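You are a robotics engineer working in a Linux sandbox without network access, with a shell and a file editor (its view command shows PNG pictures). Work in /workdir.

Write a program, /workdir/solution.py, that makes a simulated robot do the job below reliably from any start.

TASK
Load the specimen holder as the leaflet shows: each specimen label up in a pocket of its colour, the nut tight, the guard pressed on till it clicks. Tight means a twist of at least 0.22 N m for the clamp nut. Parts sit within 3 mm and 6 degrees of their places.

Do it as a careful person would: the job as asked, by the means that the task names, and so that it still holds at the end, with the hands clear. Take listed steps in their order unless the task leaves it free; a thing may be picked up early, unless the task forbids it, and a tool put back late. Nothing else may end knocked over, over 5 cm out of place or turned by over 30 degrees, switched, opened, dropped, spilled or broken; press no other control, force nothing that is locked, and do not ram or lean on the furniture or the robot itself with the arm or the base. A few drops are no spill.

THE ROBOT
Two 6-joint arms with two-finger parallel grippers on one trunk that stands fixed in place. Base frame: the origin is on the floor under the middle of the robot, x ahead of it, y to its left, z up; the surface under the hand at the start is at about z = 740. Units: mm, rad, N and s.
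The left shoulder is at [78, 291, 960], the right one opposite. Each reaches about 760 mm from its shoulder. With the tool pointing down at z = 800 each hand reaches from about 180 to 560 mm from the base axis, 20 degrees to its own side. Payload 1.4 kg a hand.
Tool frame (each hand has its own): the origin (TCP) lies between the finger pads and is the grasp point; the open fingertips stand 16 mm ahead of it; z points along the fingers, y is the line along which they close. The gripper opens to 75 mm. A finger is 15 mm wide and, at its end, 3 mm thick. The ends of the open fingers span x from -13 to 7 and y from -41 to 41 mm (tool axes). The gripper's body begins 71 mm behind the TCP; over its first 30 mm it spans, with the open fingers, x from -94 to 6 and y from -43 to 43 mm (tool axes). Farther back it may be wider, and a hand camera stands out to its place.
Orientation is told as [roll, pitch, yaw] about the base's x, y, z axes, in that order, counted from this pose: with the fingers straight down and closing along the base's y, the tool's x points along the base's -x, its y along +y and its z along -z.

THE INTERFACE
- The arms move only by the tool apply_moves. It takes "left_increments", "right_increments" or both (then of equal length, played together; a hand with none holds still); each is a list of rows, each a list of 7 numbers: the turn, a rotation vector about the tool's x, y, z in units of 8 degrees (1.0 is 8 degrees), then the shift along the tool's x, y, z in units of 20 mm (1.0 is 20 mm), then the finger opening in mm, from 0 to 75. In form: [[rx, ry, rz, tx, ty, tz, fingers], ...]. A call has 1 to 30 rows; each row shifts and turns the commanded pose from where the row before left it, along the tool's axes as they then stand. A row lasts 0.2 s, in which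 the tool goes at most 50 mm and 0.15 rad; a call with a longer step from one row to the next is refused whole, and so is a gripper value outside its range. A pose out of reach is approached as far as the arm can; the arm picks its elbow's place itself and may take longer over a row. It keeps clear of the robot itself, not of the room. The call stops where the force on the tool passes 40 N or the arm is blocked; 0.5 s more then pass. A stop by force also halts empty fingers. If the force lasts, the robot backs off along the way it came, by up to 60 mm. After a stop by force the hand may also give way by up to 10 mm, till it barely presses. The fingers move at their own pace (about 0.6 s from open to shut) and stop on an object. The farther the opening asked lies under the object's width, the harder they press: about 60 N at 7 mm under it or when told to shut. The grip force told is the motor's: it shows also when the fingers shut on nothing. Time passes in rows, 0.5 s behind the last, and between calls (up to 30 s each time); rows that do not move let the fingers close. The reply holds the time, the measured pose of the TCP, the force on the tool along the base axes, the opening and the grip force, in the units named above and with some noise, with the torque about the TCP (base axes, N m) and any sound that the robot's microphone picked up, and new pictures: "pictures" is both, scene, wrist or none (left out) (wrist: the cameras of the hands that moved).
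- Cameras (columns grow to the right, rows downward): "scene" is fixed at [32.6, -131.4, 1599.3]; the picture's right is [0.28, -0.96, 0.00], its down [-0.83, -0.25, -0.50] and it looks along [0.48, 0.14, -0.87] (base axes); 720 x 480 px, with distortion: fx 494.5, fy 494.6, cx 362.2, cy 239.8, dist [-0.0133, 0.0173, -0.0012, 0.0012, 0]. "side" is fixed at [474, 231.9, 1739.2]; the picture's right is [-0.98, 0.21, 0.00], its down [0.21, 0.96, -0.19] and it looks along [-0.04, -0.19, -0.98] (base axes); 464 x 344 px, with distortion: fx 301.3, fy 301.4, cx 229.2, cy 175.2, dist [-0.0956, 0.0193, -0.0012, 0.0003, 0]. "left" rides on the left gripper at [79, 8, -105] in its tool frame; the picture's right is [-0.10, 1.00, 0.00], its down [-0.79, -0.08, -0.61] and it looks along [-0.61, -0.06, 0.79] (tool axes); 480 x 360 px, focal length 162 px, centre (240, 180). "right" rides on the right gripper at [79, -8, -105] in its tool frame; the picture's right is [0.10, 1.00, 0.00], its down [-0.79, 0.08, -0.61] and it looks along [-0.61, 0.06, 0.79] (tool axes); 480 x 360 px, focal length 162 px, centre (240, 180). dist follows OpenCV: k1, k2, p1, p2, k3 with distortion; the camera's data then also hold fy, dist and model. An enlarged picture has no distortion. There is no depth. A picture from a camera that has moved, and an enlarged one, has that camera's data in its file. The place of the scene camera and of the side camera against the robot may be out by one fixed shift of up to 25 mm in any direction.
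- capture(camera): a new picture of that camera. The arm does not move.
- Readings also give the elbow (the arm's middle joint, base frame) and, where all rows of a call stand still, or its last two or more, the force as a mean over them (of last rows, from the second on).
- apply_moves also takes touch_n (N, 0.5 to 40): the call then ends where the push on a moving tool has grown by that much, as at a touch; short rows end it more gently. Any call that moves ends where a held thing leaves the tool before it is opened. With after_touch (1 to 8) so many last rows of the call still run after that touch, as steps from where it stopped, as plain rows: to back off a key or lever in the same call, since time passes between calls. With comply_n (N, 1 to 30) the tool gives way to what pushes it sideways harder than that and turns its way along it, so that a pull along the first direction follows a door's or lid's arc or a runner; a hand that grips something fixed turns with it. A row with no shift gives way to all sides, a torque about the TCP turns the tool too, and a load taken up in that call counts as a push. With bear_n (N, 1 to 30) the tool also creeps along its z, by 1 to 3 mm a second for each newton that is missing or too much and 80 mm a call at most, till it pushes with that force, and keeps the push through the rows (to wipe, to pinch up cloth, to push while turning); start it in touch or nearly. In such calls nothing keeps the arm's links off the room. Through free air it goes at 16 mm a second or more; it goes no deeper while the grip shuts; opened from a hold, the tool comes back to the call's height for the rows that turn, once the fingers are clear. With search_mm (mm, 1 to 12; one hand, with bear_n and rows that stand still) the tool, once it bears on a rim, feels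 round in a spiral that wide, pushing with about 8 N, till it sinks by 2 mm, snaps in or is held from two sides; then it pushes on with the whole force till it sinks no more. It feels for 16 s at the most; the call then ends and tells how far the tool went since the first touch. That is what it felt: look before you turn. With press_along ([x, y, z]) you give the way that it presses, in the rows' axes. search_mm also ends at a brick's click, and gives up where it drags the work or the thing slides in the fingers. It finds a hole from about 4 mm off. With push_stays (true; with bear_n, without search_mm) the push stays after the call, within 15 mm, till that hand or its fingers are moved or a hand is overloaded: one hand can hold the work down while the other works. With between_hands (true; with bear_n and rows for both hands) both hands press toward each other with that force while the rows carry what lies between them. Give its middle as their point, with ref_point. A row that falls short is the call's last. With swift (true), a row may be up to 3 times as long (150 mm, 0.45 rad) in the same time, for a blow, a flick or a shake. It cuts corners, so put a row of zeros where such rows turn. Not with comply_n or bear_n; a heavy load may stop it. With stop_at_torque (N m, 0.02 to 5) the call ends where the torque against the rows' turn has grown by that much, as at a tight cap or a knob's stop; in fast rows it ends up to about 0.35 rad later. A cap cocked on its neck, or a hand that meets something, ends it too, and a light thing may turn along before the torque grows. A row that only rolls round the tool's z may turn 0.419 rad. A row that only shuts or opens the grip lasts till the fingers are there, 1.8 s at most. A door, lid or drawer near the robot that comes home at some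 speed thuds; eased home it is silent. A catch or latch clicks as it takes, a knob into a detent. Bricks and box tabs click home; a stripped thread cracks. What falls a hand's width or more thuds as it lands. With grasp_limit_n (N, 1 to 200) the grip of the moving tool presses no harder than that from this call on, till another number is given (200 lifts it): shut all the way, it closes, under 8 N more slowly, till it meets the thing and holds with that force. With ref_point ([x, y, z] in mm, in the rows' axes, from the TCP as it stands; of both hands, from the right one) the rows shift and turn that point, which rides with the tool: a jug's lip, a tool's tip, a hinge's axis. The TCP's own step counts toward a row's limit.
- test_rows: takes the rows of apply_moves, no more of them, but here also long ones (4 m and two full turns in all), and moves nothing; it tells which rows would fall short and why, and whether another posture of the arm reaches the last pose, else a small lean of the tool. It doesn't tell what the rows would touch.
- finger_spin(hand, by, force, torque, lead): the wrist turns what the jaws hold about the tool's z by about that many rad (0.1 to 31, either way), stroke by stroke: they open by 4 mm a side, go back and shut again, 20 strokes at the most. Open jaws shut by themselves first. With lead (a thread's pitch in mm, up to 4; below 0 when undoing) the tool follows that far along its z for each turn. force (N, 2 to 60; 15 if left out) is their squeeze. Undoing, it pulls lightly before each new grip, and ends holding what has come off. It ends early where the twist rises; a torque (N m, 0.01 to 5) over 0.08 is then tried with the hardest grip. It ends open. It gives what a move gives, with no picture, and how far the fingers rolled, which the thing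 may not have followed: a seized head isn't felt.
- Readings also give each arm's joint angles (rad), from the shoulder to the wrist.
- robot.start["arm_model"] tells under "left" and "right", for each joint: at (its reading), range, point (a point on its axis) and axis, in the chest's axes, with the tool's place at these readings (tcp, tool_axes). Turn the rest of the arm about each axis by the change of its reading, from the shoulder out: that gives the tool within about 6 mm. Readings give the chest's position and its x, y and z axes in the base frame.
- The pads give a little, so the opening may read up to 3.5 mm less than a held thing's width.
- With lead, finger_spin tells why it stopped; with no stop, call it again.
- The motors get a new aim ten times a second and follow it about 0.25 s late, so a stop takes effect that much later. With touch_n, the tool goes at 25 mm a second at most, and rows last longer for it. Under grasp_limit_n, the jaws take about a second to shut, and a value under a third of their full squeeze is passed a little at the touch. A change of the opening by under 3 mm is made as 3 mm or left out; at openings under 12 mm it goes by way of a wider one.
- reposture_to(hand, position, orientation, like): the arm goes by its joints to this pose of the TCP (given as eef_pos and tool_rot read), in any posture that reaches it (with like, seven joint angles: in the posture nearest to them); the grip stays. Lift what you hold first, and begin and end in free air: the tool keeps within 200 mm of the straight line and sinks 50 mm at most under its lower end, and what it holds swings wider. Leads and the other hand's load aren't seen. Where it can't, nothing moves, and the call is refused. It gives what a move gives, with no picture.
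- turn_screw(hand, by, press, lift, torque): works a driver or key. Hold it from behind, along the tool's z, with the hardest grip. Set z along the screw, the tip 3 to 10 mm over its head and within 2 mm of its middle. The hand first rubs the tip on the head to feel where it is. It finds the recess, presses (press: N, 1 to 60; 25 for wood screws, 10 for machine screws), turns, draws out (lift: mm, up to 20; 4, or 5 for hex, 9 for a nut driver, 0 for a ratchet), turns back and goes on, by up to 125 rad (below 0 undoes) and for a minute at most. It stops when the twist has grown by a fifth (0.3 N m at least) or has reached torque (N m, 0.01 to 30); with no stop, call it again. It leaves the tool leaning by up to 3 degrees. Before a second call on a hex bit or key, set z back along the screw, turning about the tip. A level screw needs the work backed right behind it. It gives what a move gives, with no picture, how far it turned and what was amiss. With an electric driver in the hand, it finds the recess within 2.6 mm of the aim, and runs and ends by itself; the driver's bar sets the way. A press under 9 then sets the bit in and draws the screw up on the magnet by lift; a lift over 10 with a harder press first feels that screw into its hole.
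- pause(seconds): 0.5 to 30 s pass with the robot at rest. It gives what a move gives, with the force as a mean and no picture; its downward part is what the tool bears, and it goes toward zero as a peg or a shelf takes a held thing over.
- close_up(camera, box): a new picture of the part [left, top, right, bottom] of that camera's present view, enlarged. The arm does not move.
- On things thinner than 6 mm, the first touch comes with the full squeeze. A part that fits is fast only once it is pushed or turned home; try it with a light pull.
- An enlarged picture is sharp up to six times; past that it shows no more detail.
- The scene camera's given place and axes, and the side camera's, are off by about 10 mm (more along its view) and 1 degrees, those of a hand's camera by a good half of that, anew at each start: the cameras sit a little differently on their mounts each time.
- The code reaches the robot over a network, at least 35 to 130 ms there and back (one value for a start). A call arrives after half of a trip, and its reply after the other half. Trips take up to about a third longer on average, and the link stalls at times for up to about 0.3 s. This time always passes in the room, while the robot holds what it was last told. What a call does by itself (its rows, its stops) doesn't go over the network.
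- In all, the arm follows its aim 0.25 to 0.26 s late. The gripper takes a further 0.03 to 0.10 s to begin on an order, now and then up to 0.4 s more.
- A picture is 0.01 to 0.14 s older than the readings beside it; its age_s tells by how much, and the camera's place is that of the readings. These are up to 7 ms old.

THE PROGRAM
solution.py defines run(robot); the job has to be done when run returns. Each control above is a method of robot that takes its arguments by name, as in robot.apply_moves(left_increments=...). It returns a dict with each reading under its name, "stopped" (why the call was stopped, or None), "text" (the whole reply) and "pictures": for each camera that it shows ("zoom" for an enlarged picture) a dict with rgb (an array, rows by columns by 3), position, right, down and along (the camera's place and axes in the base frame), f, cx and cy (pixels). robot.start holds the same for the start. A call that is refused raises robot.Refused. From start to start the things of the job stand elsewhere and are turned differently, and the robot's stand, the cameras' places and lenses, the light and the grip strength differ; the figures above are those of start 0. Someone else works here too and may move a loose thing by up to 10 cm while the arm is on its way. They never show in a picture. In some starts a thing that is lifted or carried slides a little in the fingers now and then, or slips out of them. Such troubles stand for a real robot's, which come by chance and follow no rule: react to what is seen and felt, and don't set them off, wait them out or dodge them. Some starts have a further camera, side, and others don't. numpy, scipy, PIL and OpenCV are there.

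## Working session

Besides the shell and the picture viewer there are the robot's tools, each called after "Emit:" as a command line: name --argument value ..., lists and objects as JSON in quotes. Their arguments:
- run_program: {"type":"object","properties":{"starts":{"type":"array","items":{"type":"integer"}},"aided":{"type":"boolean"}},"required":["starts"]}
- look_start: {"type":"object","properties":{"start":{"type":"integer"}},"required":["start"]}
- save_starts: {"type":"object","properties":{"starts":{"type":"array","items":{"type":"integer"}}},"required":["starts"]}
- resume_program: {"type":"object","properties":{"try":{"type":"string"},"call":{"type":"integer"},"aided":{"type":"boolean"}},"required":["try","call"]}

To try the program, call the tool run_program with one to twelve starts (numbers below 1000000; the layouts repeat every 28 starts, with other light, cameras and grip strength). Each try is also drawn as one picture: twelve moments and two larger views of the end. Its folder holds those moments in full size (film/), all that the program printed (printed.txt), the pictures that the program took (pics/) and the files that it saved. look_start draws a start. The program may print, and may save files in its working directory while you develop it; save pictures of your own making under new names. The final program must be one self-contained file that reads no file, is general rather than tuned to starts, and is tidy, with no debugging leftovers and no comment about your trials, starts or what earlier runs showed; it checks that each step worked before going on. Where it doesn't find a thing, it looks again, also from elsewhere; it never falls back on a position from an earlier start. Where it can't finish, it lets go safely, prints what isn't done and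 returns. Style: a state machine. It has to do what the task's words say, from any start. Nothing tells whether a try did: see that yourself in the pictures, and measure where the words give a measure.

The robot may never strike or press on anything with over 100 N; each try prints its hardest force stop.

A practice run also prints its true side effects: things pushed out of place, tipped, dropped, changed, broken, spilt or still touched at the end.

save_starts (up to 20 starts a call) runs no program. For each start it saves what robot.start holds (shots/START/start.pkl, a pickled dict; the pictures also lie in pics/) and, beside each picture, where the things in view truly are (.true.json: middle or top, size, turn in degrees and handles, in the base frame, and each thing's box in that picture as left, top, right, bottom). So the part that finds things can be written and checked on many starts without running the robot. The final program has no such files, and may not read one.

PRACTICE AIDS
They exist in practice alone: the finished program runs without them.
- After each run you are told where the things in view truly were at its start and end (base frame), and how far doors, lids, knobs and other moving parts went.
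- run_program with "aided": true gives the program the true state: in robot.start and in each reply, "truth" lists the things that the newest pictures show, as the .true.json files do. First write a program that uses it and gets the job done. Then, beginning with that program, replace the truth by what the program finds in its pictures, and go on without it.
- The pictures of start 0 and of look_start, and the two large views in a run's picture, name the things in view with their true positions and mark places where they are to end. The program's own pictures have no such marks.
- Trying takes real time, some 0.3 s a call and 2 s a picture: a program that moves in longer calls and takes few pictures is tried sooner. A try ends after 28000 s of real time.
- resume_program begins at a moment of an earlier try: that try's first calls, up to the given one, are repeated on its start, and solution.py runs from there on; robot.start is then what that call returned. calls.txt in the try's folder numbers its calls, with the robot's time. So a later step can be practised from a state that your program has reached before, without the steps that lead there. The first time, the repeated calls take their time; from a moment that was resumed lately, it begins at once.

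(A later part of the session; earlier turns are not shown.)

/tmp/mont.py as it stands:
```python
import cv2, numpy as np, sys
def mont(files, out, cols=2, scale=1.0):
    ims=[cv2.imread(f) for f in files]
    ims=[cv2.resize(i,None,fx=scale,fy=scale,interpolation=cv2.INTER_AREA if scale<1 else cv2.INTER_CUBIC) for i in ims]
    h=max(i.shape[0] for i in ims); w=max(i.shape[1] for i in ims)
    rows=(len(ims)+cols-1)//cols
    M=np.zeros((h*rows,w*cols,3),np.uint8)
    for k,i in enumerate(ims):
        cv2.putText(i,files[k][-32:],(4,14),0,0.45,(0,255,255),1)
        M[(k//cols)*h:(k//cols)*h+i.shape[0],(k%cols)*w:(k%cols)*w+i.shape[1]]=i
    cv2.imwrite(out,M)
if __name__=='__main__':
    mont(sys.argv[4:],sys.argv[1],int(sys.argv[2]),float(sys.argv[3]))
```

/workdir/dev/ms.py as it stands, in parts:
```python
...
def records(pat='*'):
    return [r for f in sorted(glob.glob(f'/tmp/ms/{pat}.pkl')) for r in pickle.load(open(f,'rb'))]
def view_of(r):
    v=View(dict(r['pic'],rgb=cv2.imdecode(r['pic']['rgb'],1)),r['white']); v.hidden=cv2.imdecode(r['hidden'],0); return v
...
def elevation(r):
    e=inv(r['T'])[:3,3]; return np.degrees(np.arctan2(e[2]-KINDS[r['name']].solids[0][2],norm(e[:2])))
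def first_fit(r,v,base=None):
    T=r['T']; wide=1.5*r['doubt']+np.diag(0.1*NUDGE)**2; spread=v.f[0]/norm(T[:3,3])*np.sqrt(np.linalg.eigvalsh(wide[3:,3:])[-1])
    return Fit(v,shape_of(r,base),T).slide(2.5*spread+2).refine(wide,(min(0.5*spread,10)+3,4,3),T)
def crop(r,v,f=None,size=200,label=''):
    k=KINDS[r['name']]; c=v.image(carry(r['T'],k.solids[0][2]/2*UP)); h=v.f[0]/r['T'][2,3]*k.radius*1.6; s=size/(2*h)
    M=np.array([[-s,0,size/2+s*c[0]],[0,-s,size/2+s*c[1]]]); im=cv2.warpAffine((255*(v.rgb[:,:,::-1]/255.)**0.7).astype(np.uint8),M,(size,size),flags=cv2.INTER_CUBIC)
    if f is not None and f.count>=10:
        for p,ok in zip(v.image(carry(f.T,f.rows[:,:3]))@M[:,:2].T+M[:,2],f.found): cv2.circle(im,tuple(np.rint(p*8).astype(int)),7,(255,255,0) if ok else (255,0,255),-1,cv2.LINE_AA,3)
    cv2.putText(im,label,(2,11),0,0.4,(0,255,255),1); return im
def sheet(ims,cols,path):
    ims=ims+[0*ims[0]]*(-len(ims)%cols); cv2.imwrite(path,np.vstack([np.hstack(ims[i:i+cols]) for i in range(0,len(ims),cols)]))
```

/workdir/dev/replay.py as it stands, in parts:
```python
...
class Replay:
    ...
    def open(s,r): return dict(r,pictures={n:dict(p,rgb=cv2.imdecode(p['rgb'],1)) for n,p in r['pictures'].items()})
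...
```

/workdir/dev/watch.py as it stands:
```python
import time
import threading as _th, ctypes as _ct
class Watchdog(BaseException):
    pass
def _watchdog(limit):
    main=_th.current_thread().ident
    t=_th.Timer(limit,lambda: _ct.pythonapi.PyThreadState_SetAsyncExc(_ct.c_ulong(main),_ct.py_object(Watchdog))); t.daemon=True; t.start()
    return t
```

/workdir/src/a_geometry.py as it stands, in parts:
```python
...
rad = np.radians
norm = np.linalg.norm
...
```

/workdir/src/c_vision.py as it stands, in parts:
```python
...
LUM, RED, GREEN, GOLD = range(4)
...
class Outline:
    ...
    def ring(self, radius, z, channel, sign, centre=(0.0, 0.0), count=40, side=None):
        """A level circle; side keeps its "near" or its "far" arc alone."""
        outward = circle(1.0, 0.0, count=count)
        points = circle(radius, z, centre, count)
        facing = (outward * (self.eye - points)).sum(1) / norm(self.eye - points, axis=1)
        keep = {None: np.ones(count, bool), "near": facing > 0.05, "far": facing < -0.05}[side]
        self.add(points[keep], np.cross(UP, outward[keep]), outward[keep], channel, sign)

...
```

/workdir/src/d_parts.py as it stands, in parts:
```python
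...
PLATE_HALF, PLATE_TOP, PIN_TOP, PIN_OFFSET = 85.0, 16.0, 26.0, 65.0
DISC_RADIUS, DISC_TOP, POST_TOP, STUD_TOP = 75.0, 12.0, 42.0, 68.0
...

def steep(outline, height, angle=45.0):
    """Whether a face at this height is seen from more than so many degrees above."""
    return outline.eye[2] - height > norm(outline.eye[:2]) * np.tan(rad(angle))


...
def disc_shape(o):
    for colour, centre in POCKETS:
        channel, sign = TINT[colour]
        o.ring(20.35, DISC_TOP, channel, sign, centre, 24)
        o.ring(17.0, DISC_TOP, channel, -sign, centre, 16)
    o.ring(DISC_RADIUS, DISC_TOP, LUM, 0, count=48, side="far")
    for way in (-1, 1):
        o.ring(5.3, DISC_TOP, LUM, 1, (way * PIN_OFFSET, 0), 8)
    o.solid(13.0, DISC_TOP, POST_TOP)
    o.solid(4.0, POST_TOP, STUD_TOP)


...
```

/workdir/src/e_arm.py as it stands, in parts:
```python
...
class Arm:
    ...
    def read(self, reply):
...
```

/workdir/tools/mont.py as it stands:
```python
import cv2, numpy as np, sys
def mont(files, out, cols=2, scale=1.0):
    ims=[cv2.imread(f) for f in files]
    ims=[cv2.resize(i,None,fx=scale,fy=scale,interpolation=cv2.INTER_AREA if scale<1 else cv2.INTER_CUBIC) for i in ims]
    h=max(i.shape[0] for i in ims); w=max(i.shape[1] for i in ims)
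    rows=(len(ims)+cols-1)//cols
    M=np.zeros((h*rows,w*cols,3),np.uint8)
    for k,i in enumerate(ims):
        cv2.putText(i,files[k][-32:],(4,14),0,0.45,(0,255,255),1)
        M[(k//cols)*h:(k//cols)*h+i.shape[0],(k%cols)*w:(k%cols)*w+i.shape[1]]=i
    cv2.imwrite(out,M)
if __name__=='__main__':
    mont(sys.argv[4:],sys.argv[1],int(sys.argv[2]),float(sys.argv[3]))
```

View /tmp/m.png

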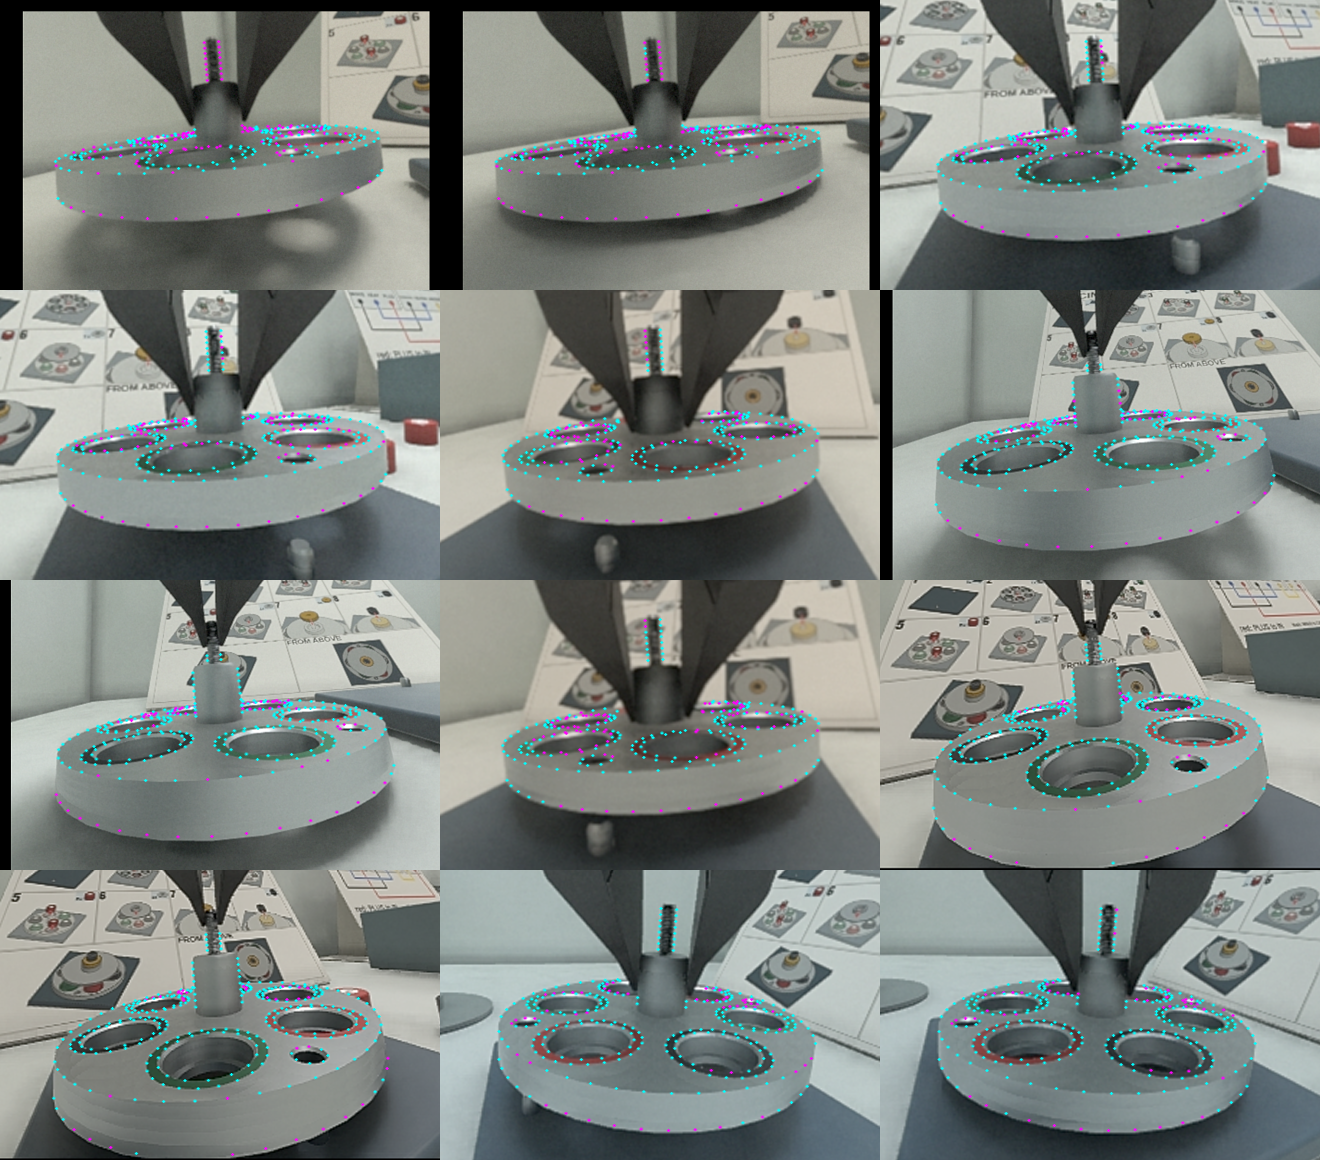

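```bash
cd /workdir && python - <<'E'
def sub(p,a,b):
    s=open(p).read(); assert s.count(a)==1,(p,a,s.count(a)); open(p,'w').write(s.replace(a,b))
p='src/d_parts.py'
sub(p,'''def steep(outline, height, angle=45.0):
    """Whether a face at this height is seen from more than so many degrees above."""
    return outline.eye[2] - height > norm(outline.eye[:2]) * np.tan(rad(angle))
''','''def steep(outline, height, angle=45.0, centre=(0.0, 0.0)):
    """Whether a level face is seen from more than so many degrees above."""
    return outline.eye[2] - height > norm(outline.eye[:2] - centre) * np.tan(rad(angle))
''')
sub(p,'''        o.ring(20.35, DISC_TOP, channel, sign, centre, 24)
        o.ring(17.0, DISC_TOP, channel, -sign, centre, 16)
    o.ring(DISC_RADIUS, DISC_TOP, LUM, 0, count=48, side="far")
    for way in (-1, 1):
        o.ring(5.3, DISC_TOP, LUM, 1, (way * PIN_OFFSET, 0), 8)
''','''        if steep(o, DISC_TOP, 10, centre):
            o.ring(20.35, DISC_TOP, channel, sign, centre, 24)
            o.ring(17.0, DISC_TOP, channel, -sign, centre, 16)
    o.ring(DISC_RADIUS, DISC_TOP, LUM, 0, count=48, side="far")
    if steep(o, DISC_TOP, 20):
        for way in (-1, 1):
            o.ring(5.3, DISC_TOP, LUM, 1, (way * PIN_OFFSET, 0), 8)
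    else:
        for z in (0.0, DISC_TOP):
            o.ring(DISC_RADIUS, z, LUM, 0, count=60, side="near")
''')
E
cat > /tmp/e1.py <<'E'
exec(open('/workdir/dev/ms.py').read())
R=[r for r in records() if r['name']=='disc' and elevation(r)<21 and not (r['run']=='029_start17' and r['n']>64)]
R.sort(key=elevation); ims=[]
for r in R:
    v=view_of(r); f=first_fit(r,v); d=r['cam'][:3,:3]@(f.T-r['after'])[:3,3]; print(f"{r['run'][4:]}:{r['n']}{'h' if r['held'] else ''} e{elevation(r):.0f} {f.support:.2f}/{f.count} d{norm(d):.1f}",end=' | ')
    if r['held']: ims.append(crop(r,v,f,440,f"{r['run']} {r['n']} e{elevation(r):.0f} {f.support:.2f}/{f.count} d{norm(d):.1f}")[70:360])
sheet(ims[:6],3,'/tmp/m.png')
E
python /tmp/e1.py
```

```text
start17:61h e6 0.81/64 d0.4 | start17:63h e6 0.88/64 d0.3 | start16:52h e9 0.82/182 d0.7 | start16:50h e10 0.81/182 d0.6 | start0:30h e10 0.79/182 d0.4 | start16:27h e10 0.95/144 d0.3 | start16:29h e10 0.94/144 d0.3 | start0:32h e10 0.79/182 d0.3 | start3:57 e13 0.94/234 d0.7 | start3:39 e13 0.87/283 d0.3 | start3:86h e13 0.93/272 d0.4 | start16:102 e14 0.86/219 d0.5 | start3:88h e14 0.93/273 d0.3 | start3:20 e15 0.95/278 d0.4 | start16:129 e15 0.88/217 d0.6 | start6:34h e18 0.86/262 d0.8 | start6:36h e18 0.89/265 d0.8 | start16:239 e18 0.88/177 d0.5 | start17:56 e19 0.89/277 d0.3 | start16:20 e20 0.93/254 d0.2 | start0:20 e20 0.91/280 d0.4 | start16:44 e20 0.94/257 d0.2 | start16:126 e21 0.93/237 d0.7 | 
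```

View /tmp/m.png

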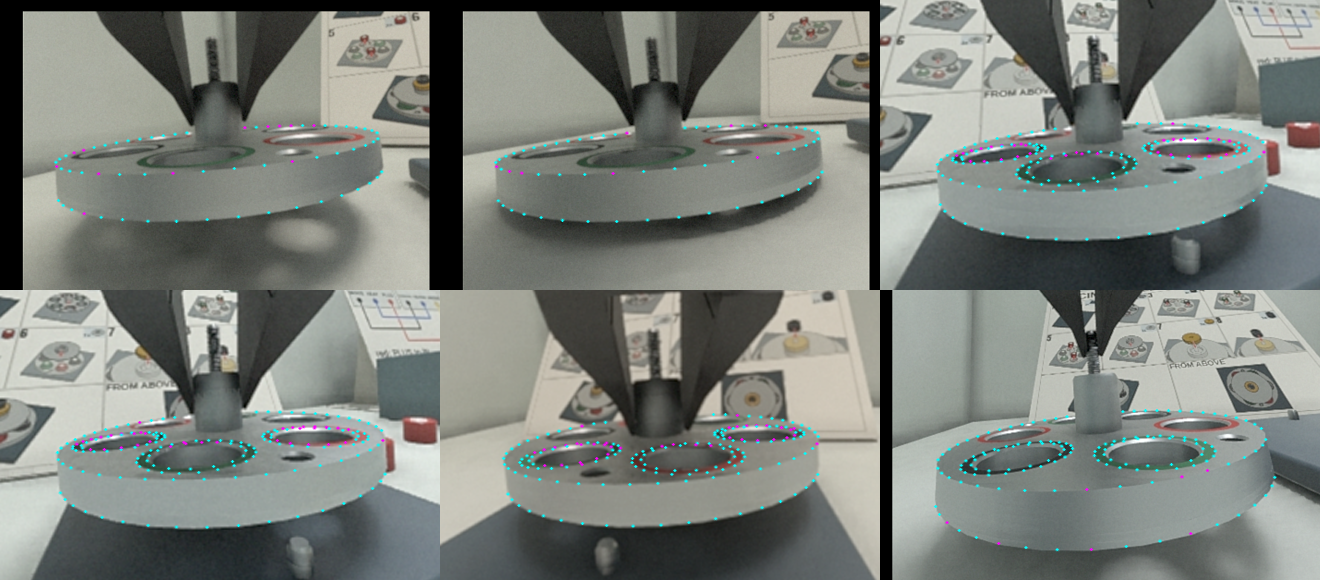

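```bash
cd /workdir && grep -n "\[6[4-9]\]\|\[7[0-9]\]\|\[8[5-9]\]" runs/029_start4/log.txt | cut -d: -f2- | head -32; sed -n '/PICK disc/,/seated/p' runs/029_start18/log.txt;  sed -n '/PICK disc/,/seated/p' runs/029_start4/log.txt; python tools/mont.py /tmp/m.png 3 0.62 runs/029_start4/o067.jpg runs/029_start4/o069.jpg runs/029_start4/o087.jpg runs/029_start18/o017.jpg $(ls runs/029_start18/o0[45]*.jpg | sed -n '3,4p')
```

```text
  [64] black: sup 0.97 n 79 chi 1 moved [-0.6 -0.3 -0.4]
  [64] settle [1.2 2.1 0.3] 0.4deg
  [65] settle [-0.6  0.7  0.3] 0.4deg
  [69] plate: sup 0.84 n 79 chi 21 moved [-4.9 -5.8 -0.5]
  [69] disc: sup 0.97 n 174 chi 53 moved [ 0.3  5.4 -1.3]
  [69] black(held): sup 0.92 n 65 chi 0 moved [ 0.1  0.2 -0.1]
  [71] plate: sup 0.82 n 74 chi 12 moved [ 0.1  0.7 -2.3]
  [71] disc: sup 0.95 n 154 chi 7 moved [-0.2  0.   1.7]
  [71] black(held): sup 0.78 n 67 chi 0 moved [ 0.1 -0.1 -0. ]
  [71] settle [-0.3  0.2  0.6] 0.7deg
  [72] pressed (): off [-0.6  0.6 -0.2] lean 0.0 F [ 0.7 -0.2  2.5]
  [73] pressed (4.0,): off [-0.4  0.5 -1.7] lean 0.1 F [ 1.3 -0.5  7.9]
  [78] disc: sup 0.95 n 221 chi 4 moved [0.9 0.5 1.7]
  [78] black: sup 0.81 n 57 chi 0 moved [-0.1 -0.2  0. ]
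  [87] plate: sup 0.99 n 76 chi 1 moved [0.8 0.4 1.5]
  [87] disc: sup 0.91 n 180 chi 47 moved [-0.1 -5.3 -0.4]
  [87] green(held): sup 0.96 n 67 chi 0 moved [-0.2 -0.  -0.3]
  [89] plate: sup 0.93 n 56 chi 0 moved [-0.1  0.  -0. ]
  [89] disc: sup 0.93 n 138 chi 0 moved [ 0.1 -0.1 -0.2]
  [89] green(held): sup 0.96 n 67 chi 0 moved [-0.  -0.1  0.1]
PICK disc [522.8 249.3] left grip (26, 22) tilt 25 az 350 cost 2.9 final True t 55
  [26] disc: sup 0.97 n 269 chi 12 moved [-2.1  6.9 -5. ]
  [28] disc: sup 0.96 n 256 chi 1 moved [-1.4  0.2 -1. ]
  [28] settle [ 1.5 -0.8  0.9] 0.3deg
  [31] settle [-1.7 -0.8  0.5] 0.3deg -> [ 0.7 -0.2 -0.9] 0.5deg in 2
  [34] plate: sup 0.97 n 69 chi 1 moved [-0.9  0.2  0.2]
  [34] disc(held): sup 0.98 n 217 chi 1 moved [-0.7  0.2 -1. ]
  [36] plate: sup 0.95 n 63 chi 1 moved [-0.6 -0.1 -0.3]
  [36] disc(held): sup 0.97 n 215 chi 0 moved [ 0.1  0.  -0.1]
  [37] settle [ 0.4 -3.5  3.7] 0.7deg -> [-0.1 -0.7 -1.3] 0.4deg in 1
  [38] pressed (): off [3.6 0.  8.2] lean 0.6 F [ 1.6 -2.4  3.3]
  [39] pressed (): off [4.7 0.1 7.3] lean 0.7 F [ 6.8 -4.2  6.2]
  [40] pressed (): off [4.  0.8 7.3] lean 0.5 F [ 4.  -1.8  3. ]
  [41] pressed (): off [4.2 1.  7.1] lean 0.4 F [ 6.1 -3.5  5.4]
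  [42] pressed (): off [4.3 0.4 7.6] lean 0.5 F [ 6.5 -3.2  4.7]
  [43] pressed (): off [ 3.3 -0.2  6.4] lean 0.6 F [ 2.9 -0.8  2.5]
  [44] pressed (): off [ 3.2 -1.1  6.3] lean 0.6 F [ 3.5 -2.9  3.2]
  [45] pressed (): off [-0.1 -0.9  7.4] lean 0.1 F [ 5.  -4.3  5. ]
  [46] pressed (): off [ 1.5 -2.5  6.6] lean 0.7 F [ 0.7 -1.4 -1.6]
  [47] pressed (): off [ 0.7 -3.1  3.5] lean 0.7 F [-0.3 -0.7 -1.9]
  [48] pressed (4.0,): off [-0.3  0.   0.5] lean 0.0 F [ 0.6 -2.3  4.4]
  [53] plate: sup 0.99 n 118 chi 1 moved [-0.4 -0.1  0.4]
  [53] disc: sup 0.98 n 266 chi 3 moved [-0.4  0.2  1.1]
  seated disc [0.1 0.2 0.7] 0.1
PICK disc [585.3 280.2] left grip (26, 22) tilt 30 az 80 cost 6.9 final True t 24
  [16] disc: sup 0.95 n 273 chi 6 moved [ 3.6  6.4 -3. ]
  [18] disc: sup 0.96 n 245 chi 1 moved [ 0.5  0.1 -0.2]
  [19] settle [ -5.1   1.6 -12.6] 2.0deg -> [-1.6  1.  -1.1] 0.7deg in 1
  [20] settle [0.6 0.5 1.9] 0.3deg
  [24] plate: sup 0.86 n 42 chi 1 moved [2.6 0.6 0.8]
  [24] disc(held): sup 0.97 n 224 chi 1 moved [-0.1  0.1 -1.2]
  [26] plate: sup 0.98 n 51 chi 13 moved [ 0.7 -1.2  2. ]
  [26] disc(held): sup 0.97 n 223 chi 0 moved [ 0.  -0.1 -0.1]
  [27] settle [ 1.5  1.9 -0.1] 0.3deg -> [0.4 0.6 0.3] 0.3deg in 1
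  [28] pressed (): off [0.3 0.2 7.2] lean 0.2 F [2.8 0.1 2.3]
  [29] pressed (): off [0.7 0.8 6.6] lean 0.0 F [ 5.4 -0.6  2.8]
  [30] pressed (): off [-0.2  0.8 -1. ] lean 0.0 F [ 2.7 -0.5 -1.6]
  [31] pressed (4.0,): off [-0.5 -0.2 -1.3] lean 0.1 F [-3.1  2.7  2.8]
  [37] plate: sup 0.96 n 97 chi 4 moved [ 1.4 -1.4 -0.5]
  [37] disc: sup 0.98 n 268 chi 1 moved [ 0.5 -0.8  0.1]
  seated disc [ 0.4 -0.6  0.2] 0.1[ WARN:0@0.015] global loadsave.cpp:275 findDecoder imread_('runs/029_start4/o067.jpg'): can't open/read file: check file path/integrity
Traceback (most recent call last):
  File "/workdir/tools/mont.py", line 13, in <module>
    mont(sys.argv[4:],sys.argv[1],int(sys.argv[2]),float(sys.argv[3]))
    ~~~~^^^^^^^^^^^^^^^^^^^^^^^^^^^^^^^^^^^^^^^^^^^^^^^^^^^^^^^^^^^^^^
  File "/workdir/tools/mont.py", line 4, in mont
    ims=[cv2.resize(i,None,fx=scale,fy=scale,interpolation=cv2.INTER_AREA if scale<1 else cv2.INTER_CUBIC) for i in ims]
         ~~~~~~~~~~^^^^^^^^^^^^^^^^^^^^^^^^^^^^^^^^^^^^^^^^^^^^^^^^^^^^^^^^^^^^^^^^^^^^^^^^^^^^^^^^^^^^^^^
cv2.error: OpenCV(4.12.0) /io/opencv/modules/imgproc/src/resize.cpp:4208: error: (-215:Assertion failed) !ssize.empty() in function 'resize'
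```

View /tmp/m.png

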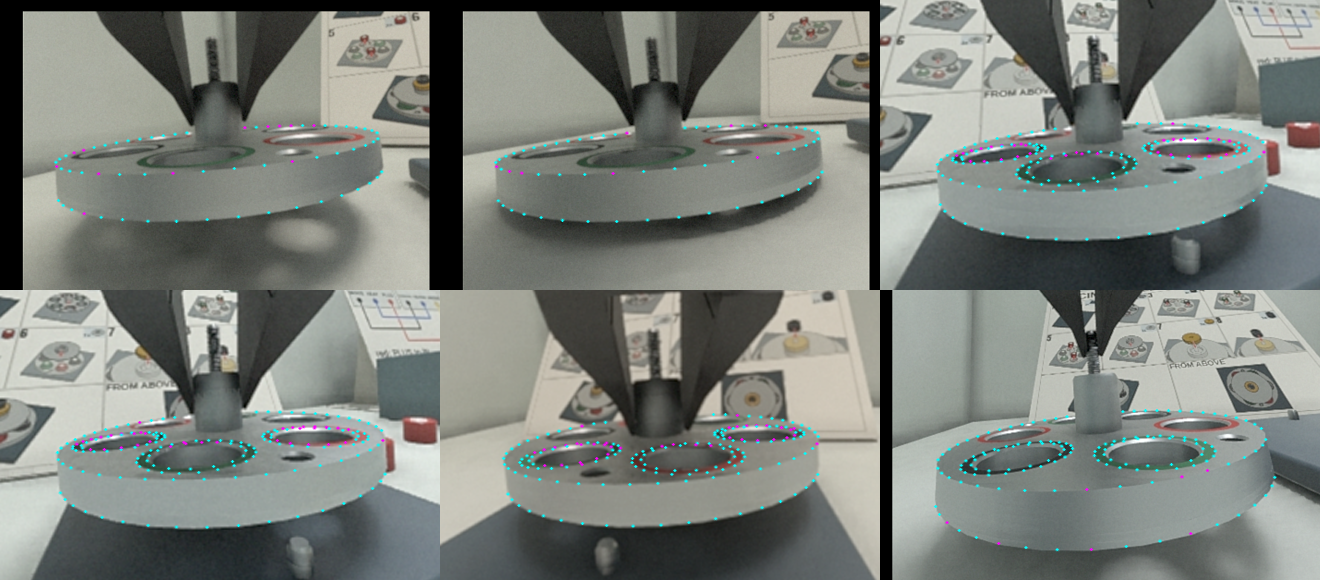

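```bash
cd /workdir; wc -l src/*.py dev/hooks.py dev/watch.py exp.py; cat mk.sh; cat exp.py; cat src/j_job.py
```

```text
    96 src/a_geometry.py
    74 src/b_belief.py
   240 src/c_vision.py
   126 src/d_parts.py
   272 src/e_arm.py
   135 src/f_spot.py
   271 src/g_world.py
   246 src/h_plan.py
   192 src/i_hands.py
   292 src/j_job.py
   148 dev/hooks.py
     8 dev/watch.py
     2 exp.py
  2102 total
#!/bin/bash
cd /workdir; cat src/*.py dev/watch.py dev/hooks.py ${1:-exp.py} > solution.py; python -m py_compile solution.py
def run(robot):
    dev_run(robot)
# ----------------------------------------------------------------------------
# The job, as a state machine: each state is a method that returns the next one
# ----------------------------------------------------------------------------

SCREWING_GRIP, PITCH, NUT_SEAT = (41, 4.0), 1.25, 46.0
TWIST = 0.4     # N m over what the wrist reads while the nut runs free; 0.22 is asked


class Seat:
    """Where a part belongs on its base. It comes in from hover mm above that place and begins to mate
    entry mm above it, if it is no more than play mm aside."""

    def __init__(self, name, base, place, hover, entry, play):
        self.name, self.base, self.place, self.hover, self.entry, self.play = name, base, place, hover, entry, play
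        self.part = None


def leaflet():
    return [Seat("disc", "plate", (0, 0, 16.5), 35, 9.5, 1.2),
            *[Seat(colour, "disc", (*centre, 3), 40, 9, 1.6) for colour, centre in POCKETS],
            Seat("pressure plate", "disc", (0, 0, 27), 55, 15, 0.8),
            Seat("nut", "disc", (0, 0, 53), 35, 15, 0.8),
            Seat("guard", "disc", (0, 0, 60), 28, 8, 0.8)]


class Job:
    def __init__(self, robot):
        self.world = World(robot)
        self.hands, self.seats = Hands(self.world), leaflet()
        self.seat, self.part, self.move, self.arm = None, None, None, None
        self.troubles, self.searches, self.detours, self.tidied = 0, 0, 0, False
        self.stroke, self.turns, self.twists, self.tight = None, 0.0, [0.15], False
        self.state = self.survey

    def run(self):
        for _ in range(1500):
            try:
                self.state = self.state()
            except (Trouble, self.world.robot.Refused) as trouble:
                print("Trouble:", trouble)
                self.troubles += 1
                self.state = self.recover if self.troubles < 12 else self.abandon if self.troubles < 14 else None
            if self.state is None:
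                break
        left = [seat.name for seat in self.seats if seat.part is None] + ([] if self.tight else ["tightening the nut"])
        print("Not done: " + ", ".join(left) if left else "The holder is loaded.")

    def target(self, seat):
        base = self.world.one(seat.base)
        return base.pose() @ standing(*seat.place, base.pin_yaw)

    def marks(self):
        """The parts by which to aim: the topmost wide ones of the holder, down to the plate."""
        return [seat.part for seat in self.seats[::-1] if seat.part and seat.name not in TINT] + [self.world.one("plate")]

    def survey(self):
        for arm in self.world.arms.values():
            arm.resync()
        self.hands.scan_from_above()
        for arm in self.world.arms.values():
            self.hands.scan_with(arm)
        return self.search

    def search(self):
        """Looks from one place after another, for as long as a part is missing."""
        hands, arms = self.hands, list(self.world.arms.values())
        looks = [lambda: self.arm and hands.scan_near(self.arm), hands.scan_from_above]
        for how in ((380, 0.0, 0.3), (300, 0.5, 0.0), (300, -0.5, 0.0), (500, 0.0, 0.6), (200, 0.0, -0.2)):
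            looks += [lambda arm=arm, how=how: hands.scan_with(arm, *how) for arm in arms]
        looks.insert(4, lambda: hands.scan_from_above(enlarged=True))
        if self.searches == len(looks) or not self.world.missing():
            self.searches = 0
            return self.choose
        self.searches += 1
        looks[self.searches - 1]()
        return self.search

    def open_seats(self):
        """The empty seats of the leaflet's next step."""
        seats = [seat for seat in self.seats if seat.part is None]
        return [seat for seat in seats if seat.name == seats[0].name]

    def choose(self):
        """Picks the leaflet's next step, and the part for it."""
        seats = self.open_seats()
        if not seats:
            return self.finish
        if self.part and self.part.held:
            return self.place if self.troubles % 3 and self.world.one("plate") else self.put_back
        if seats[0].name == "guard" and not self.tight:
            return self.reach_nut
        parts = [part for part in self.world.all(seats[0].name) if part not in [seat.part for seat in self.seats]]
        if not parts or not self.world.one("plate"):
            print("Cannot find:", ", ".join(self.world.missing()))
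            return self.finish
        self.part = parts[0]
        return self.plan if self.tidied else self.tidy

    def tidy(self):
        """Fetches a part from behind the plate, if the holder would later bar the way to it."""
        small = [part for part in self.world.known() if part.name not in ("plate", "disc")]
        for part in small if self.detours + self.troubles < 5 else ():
            planner = Planner(self.world, part, loaded=True)
            if planner.hemmed_in():
                self.part, self.move = part, planner.relay(planner.picking, Move(np.inf))
                if self.move.arm:
                    return self.pick
        self.tidied, self.detours, self.troubles = True, 0, 0
        return self.choose

    def plan(self):
        seats, planner = self.open_seats(), Planner(self.world, self.part)
        if self.part.name == "disc" and planner.picking(planner.source) > 14 and self.detours < 3:
            arm, poses = planner.drag()
            if arm:
                self.arm, self.move = arm, poses
                return self.drag
        self.move = planner.plan([self.target(seat) for seat in seats], 6 + 4 * self.detours)
        if self.move.arm is None:
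            print(f"The {self.part.name} is out of reach.")
            return self.finish
        self.seat = min(seats, key=lambda seat: norm((self.target(seat) - self.move.target)[:3, 3]))
        return self.pick

    def drag(self):
        self.hands.drag(self.arm, self.part, self.move)
        self.detours += 1
        return self.search

    def pick(self):
        self.arm = self.move.arm
        self.part.failed_moves.append(self.move)
        self.hands.reach_for(self.part, self.move)
        self.hands.grasp(self.arm, self.part, self.move.grip)
        self.part.failed_moves.pop()
        return self.place

    def place(self):
        if not self.move.final:
            return self.set_down
        return self.insert

    def set_down(self):
        """Puts the part on a free place, from where it can be taken in a better way."""
        target = self.move.target @ self.hands.best_turn(self.part, self.move.target)
        self.hands.bring(self.part, lambda: target, (35, 8), [])
        self.hands.bear_down(self.part, target, 2.0)
        self.hands.let_go(self.part, None)
        self.hands.withdraw(self.arm, self.part)
        self.detours += 1
        return self.choose if self.troubles < 8 and self.detours < 7 else self.finish

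    def put_back(self):
        """Chooses a free place for the held part."""
        room, part = Room(self.world), self.part
        places = room.free_places(part.kind.radius, part.pose()[:3, 3], 8) + [self.move.source[:3, 3]]
        hand, turns = hand_points(part.grip[0] + 10), [standing(0, 0, 0, yaw) for yaw in AZIMUTHS]
        self.move.target = min((pose(position=place) @ turn for place in places for turn in turns),
                               key=lambda T: room.strain(self.arm, T @ inv(part.place.value), hand, 2.0))
        self.move.final = False
        return self.set_down

    def insert(self):
        hands, part, seat = self.hands, self.part, self.seat
        turn = hands.best_turn(part, self.target(seat))
        hands.bring(part, lambda: self.target(seat) @ turn, (seat.hover, seat.entry + 4), self.marks())
        hands.feel_in(part, shifted(self.target(seat), seat.entry * UP) @ turn, seat.play)
        return self.press_guard if part.name == "guard" else self.push_home

    def push_home(self):
        part, target = self.part, self.target(self.seat)
        if self.hands.bear_down(part, shifted(part.pose(), (target - part.pose())[2, 3] * UP), 4.0)[2] > 3.0:
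            raise Trouble(f"the {part.name} does not go home")
        return self.release

    def press_guard(self):
        """Presses harder and harder, until the guard clicks."""
        self.arm.sounds.clear()
        for force in (10, 16, 21, 26, 31):
            self.arm.press(force)
            if self.arm.sounds:
                return self.release
            self.hands.check_grip(self.arm, self.part.grip[0])
        raise Trouble("the guard does not click")

    def release(self):
        self.hands.let_go(self.part, self.world.one(self.seat.base), self.seat.place)
        self.hands.withdraw(self.arm, self.part)
        return self.check

    def check(self):
        part, seat = self.part, self.seat
        if part not in self.hands.observe(self.arm, [self.marks()[0], part]):
            self.world.lose(part)
            raise Trouble(f"the {part.name} is not in its place")
        if norm(part.place.value[:3, 3] - seat.place) > 3.0 or lean_of(part.place.value) > rad(5):
            raise Trouble(f"the {part.name} does not sit right")
        seat.part, self.detours, self.troubles = part, 0, 0
        return self.choose

    def reach_nut(self):
        """Chooses the arm and the stroke with which to screw the nut down, and takes the open fingers there."""
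        self.part = nut = self.world.one("nut")
        room, place = Room(self.world), nut.pose()[:3, 3]
        self.stroke = max((room.stroke(arm, place, SCREWING_GRIP) for arm in self.world.arms.values()), key=lambda s: s.worth)
        if not len(self.stroke.azimuths):
            raise Trouble("the nut cannot be turned where it is")
        self.arm = self.stroke.arm
        self.hands.reach_for(nut, Move(0.0, self.arm, SCREWING_GRIP, self.stroke.tilt, self.stroke.azimuths[0]))
        return self.turn_nut

    def turn_nut(self):
        """Turns the nut through one stroke. Near its seat it goes a little at a time and reads the twist."""
        nut, arm, azimuths = self.part, self.arm, self.stroke.azimuths
        arm.grip(0)
        self.hands.check_grip(arm, SCREWING_GRIP[0])
        start, centre = arm.tool(), nut.pose()[:3, 3]
        path = [arm.solve(within_reach(arm, turned(start, (x - azimuths[0]) * UP, centre), 0.0), -1.0) for x in azimuths]
        near = nut.place.value[2, 3] - PITCH * np.ptp(azimuths) / (2 * np.pi) < NUT_SEAT + 1.0
        for piece in np.array_split(path, len(path) // 2 if near else 1):
            stopped = arm.push_along(piece, 2.0, stop_at_torque=2 * TWIST)
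            if stopped and "torque" not in stopped:
                raise Trouble(f"the {arm.hand} arm was stopped: {stopped}")
            twist = arm.reply[arm.hand + "_wrist_torque"][2]
            self.hands.check_grip(arm, SCREWING_GRIP[0])
            resists = bool(stopped) or twist > np.median(self.twists) + TWIST
            if resists:
                break
            self.twists.append(twist)
        turns = (heading(start[:3, 1]) - heading(arm.tool()[:3, 1]) + 0.5) % (2 * np.pi) / (2 * np.pi) - 0.5 / (2 * np.pi)
        self.turns += max(turns, 0.05)
        height = max(nut.place.value[2, 3] - PITCH * turns, NUT_SEAT)
        self.world.attach(nut, nut.parent, [0.005, 0.005, 0.02, 0.2, 0.2, 0.8], lambda T: standing(*T[:2, 3], height, yaw_of(T)))
        self.hands.open_fingers(arm, SCREWING_GRIP[0])
        return self.check_nut if resists else self.swing_back

    def swing_back(self):
        nut, arm, stroke = self.part, self.arm, self.stroke
        if self.turns > 14:
            print("The nut does not get tight.")
            return self.finish
        poses = [hold_pose(nut.pose()[:3, 3], SCREWING_GRIP, stroke.tilt, x) for x in stroke.azimuths[::-1]]
        arm.follow([arm.solve(within_reach(arm, T, 0.0), -1.0) for T in poses])
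        if not self.hands.observe(arm, [self.marks()[1], nut], 5.0):
            raise Trouble("the nut is not where it was")
        goal = hold_pose(nut.pose()[:3, 3], SCREWING_GRIP, stroke.tilt, stroke.azimuths[0])
        if norm(arm.settle(within_reach(arm, goal, 0.0), GRASP_POINT, across=1.5, upward=2.0, turn=0.035)) > 4.5:
            raise Trouble("the fingers do not come round the nut")
        return self.turn_nut

    def check_nut(self):
        nut = self.part
        self.hands.withdraw(self.arm, nut)
        if nut not in self.hands.observe(self.arm, [self.marks()[1], nut]) or nut.place.value[2, 3] > NUT_SEAT + 1.2:
            raise Trouble("the nut resists, but it is not down on the pressure plate")
        self.tight, self.troubles = True, 0
        return self.choose

    def recover(self):
        """Takes the push off the hand, finds out whether it still holds its part, and lifts it clear."""
        arm = self.arm
        if arm:
            part = self.hands.held_by(arm)
            if part and arm.opening < part.grip[0] - 5:
                self.world.lose(part)
                part, arm.load = None, 0.0
            arm.resync()
            if not part and arm.jaws == 0:
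                arm.grip(self.part.kind.grips[0][0] + SPARE_OPENING)
            self.hands.lift(arm, float(np.clip(TABLE + 130 - arm.tool()[2, 3], 5, 30)))
        return self.search if self.troubles < 8 else self.finish

    def finish(self):
        if self.part and self.part.held:
            return self.put_back
        self.hands.make_way_for(None)
        return None

    def abandon(self):
        """The last resort: lowers what the hand holds until it rests on something, and lets go."""
        arm = self.arm
        if arm and self.hands.held_by(arm):
            arm.resync()
            down = within_reach(arm, shifted(arm.tool(), (TABLE - self.part.pose()[2, 3]) * UP), 0.0)
            arm.push_along(line(arm, arm.tool(), down, 4.0), 0.0, touch_n=8.0)
            self.hands.let_go(self.part, None)
            self.hands.withdraw(arm, self.part)
        return None


def run(robot):
    Job(robot).run()
```

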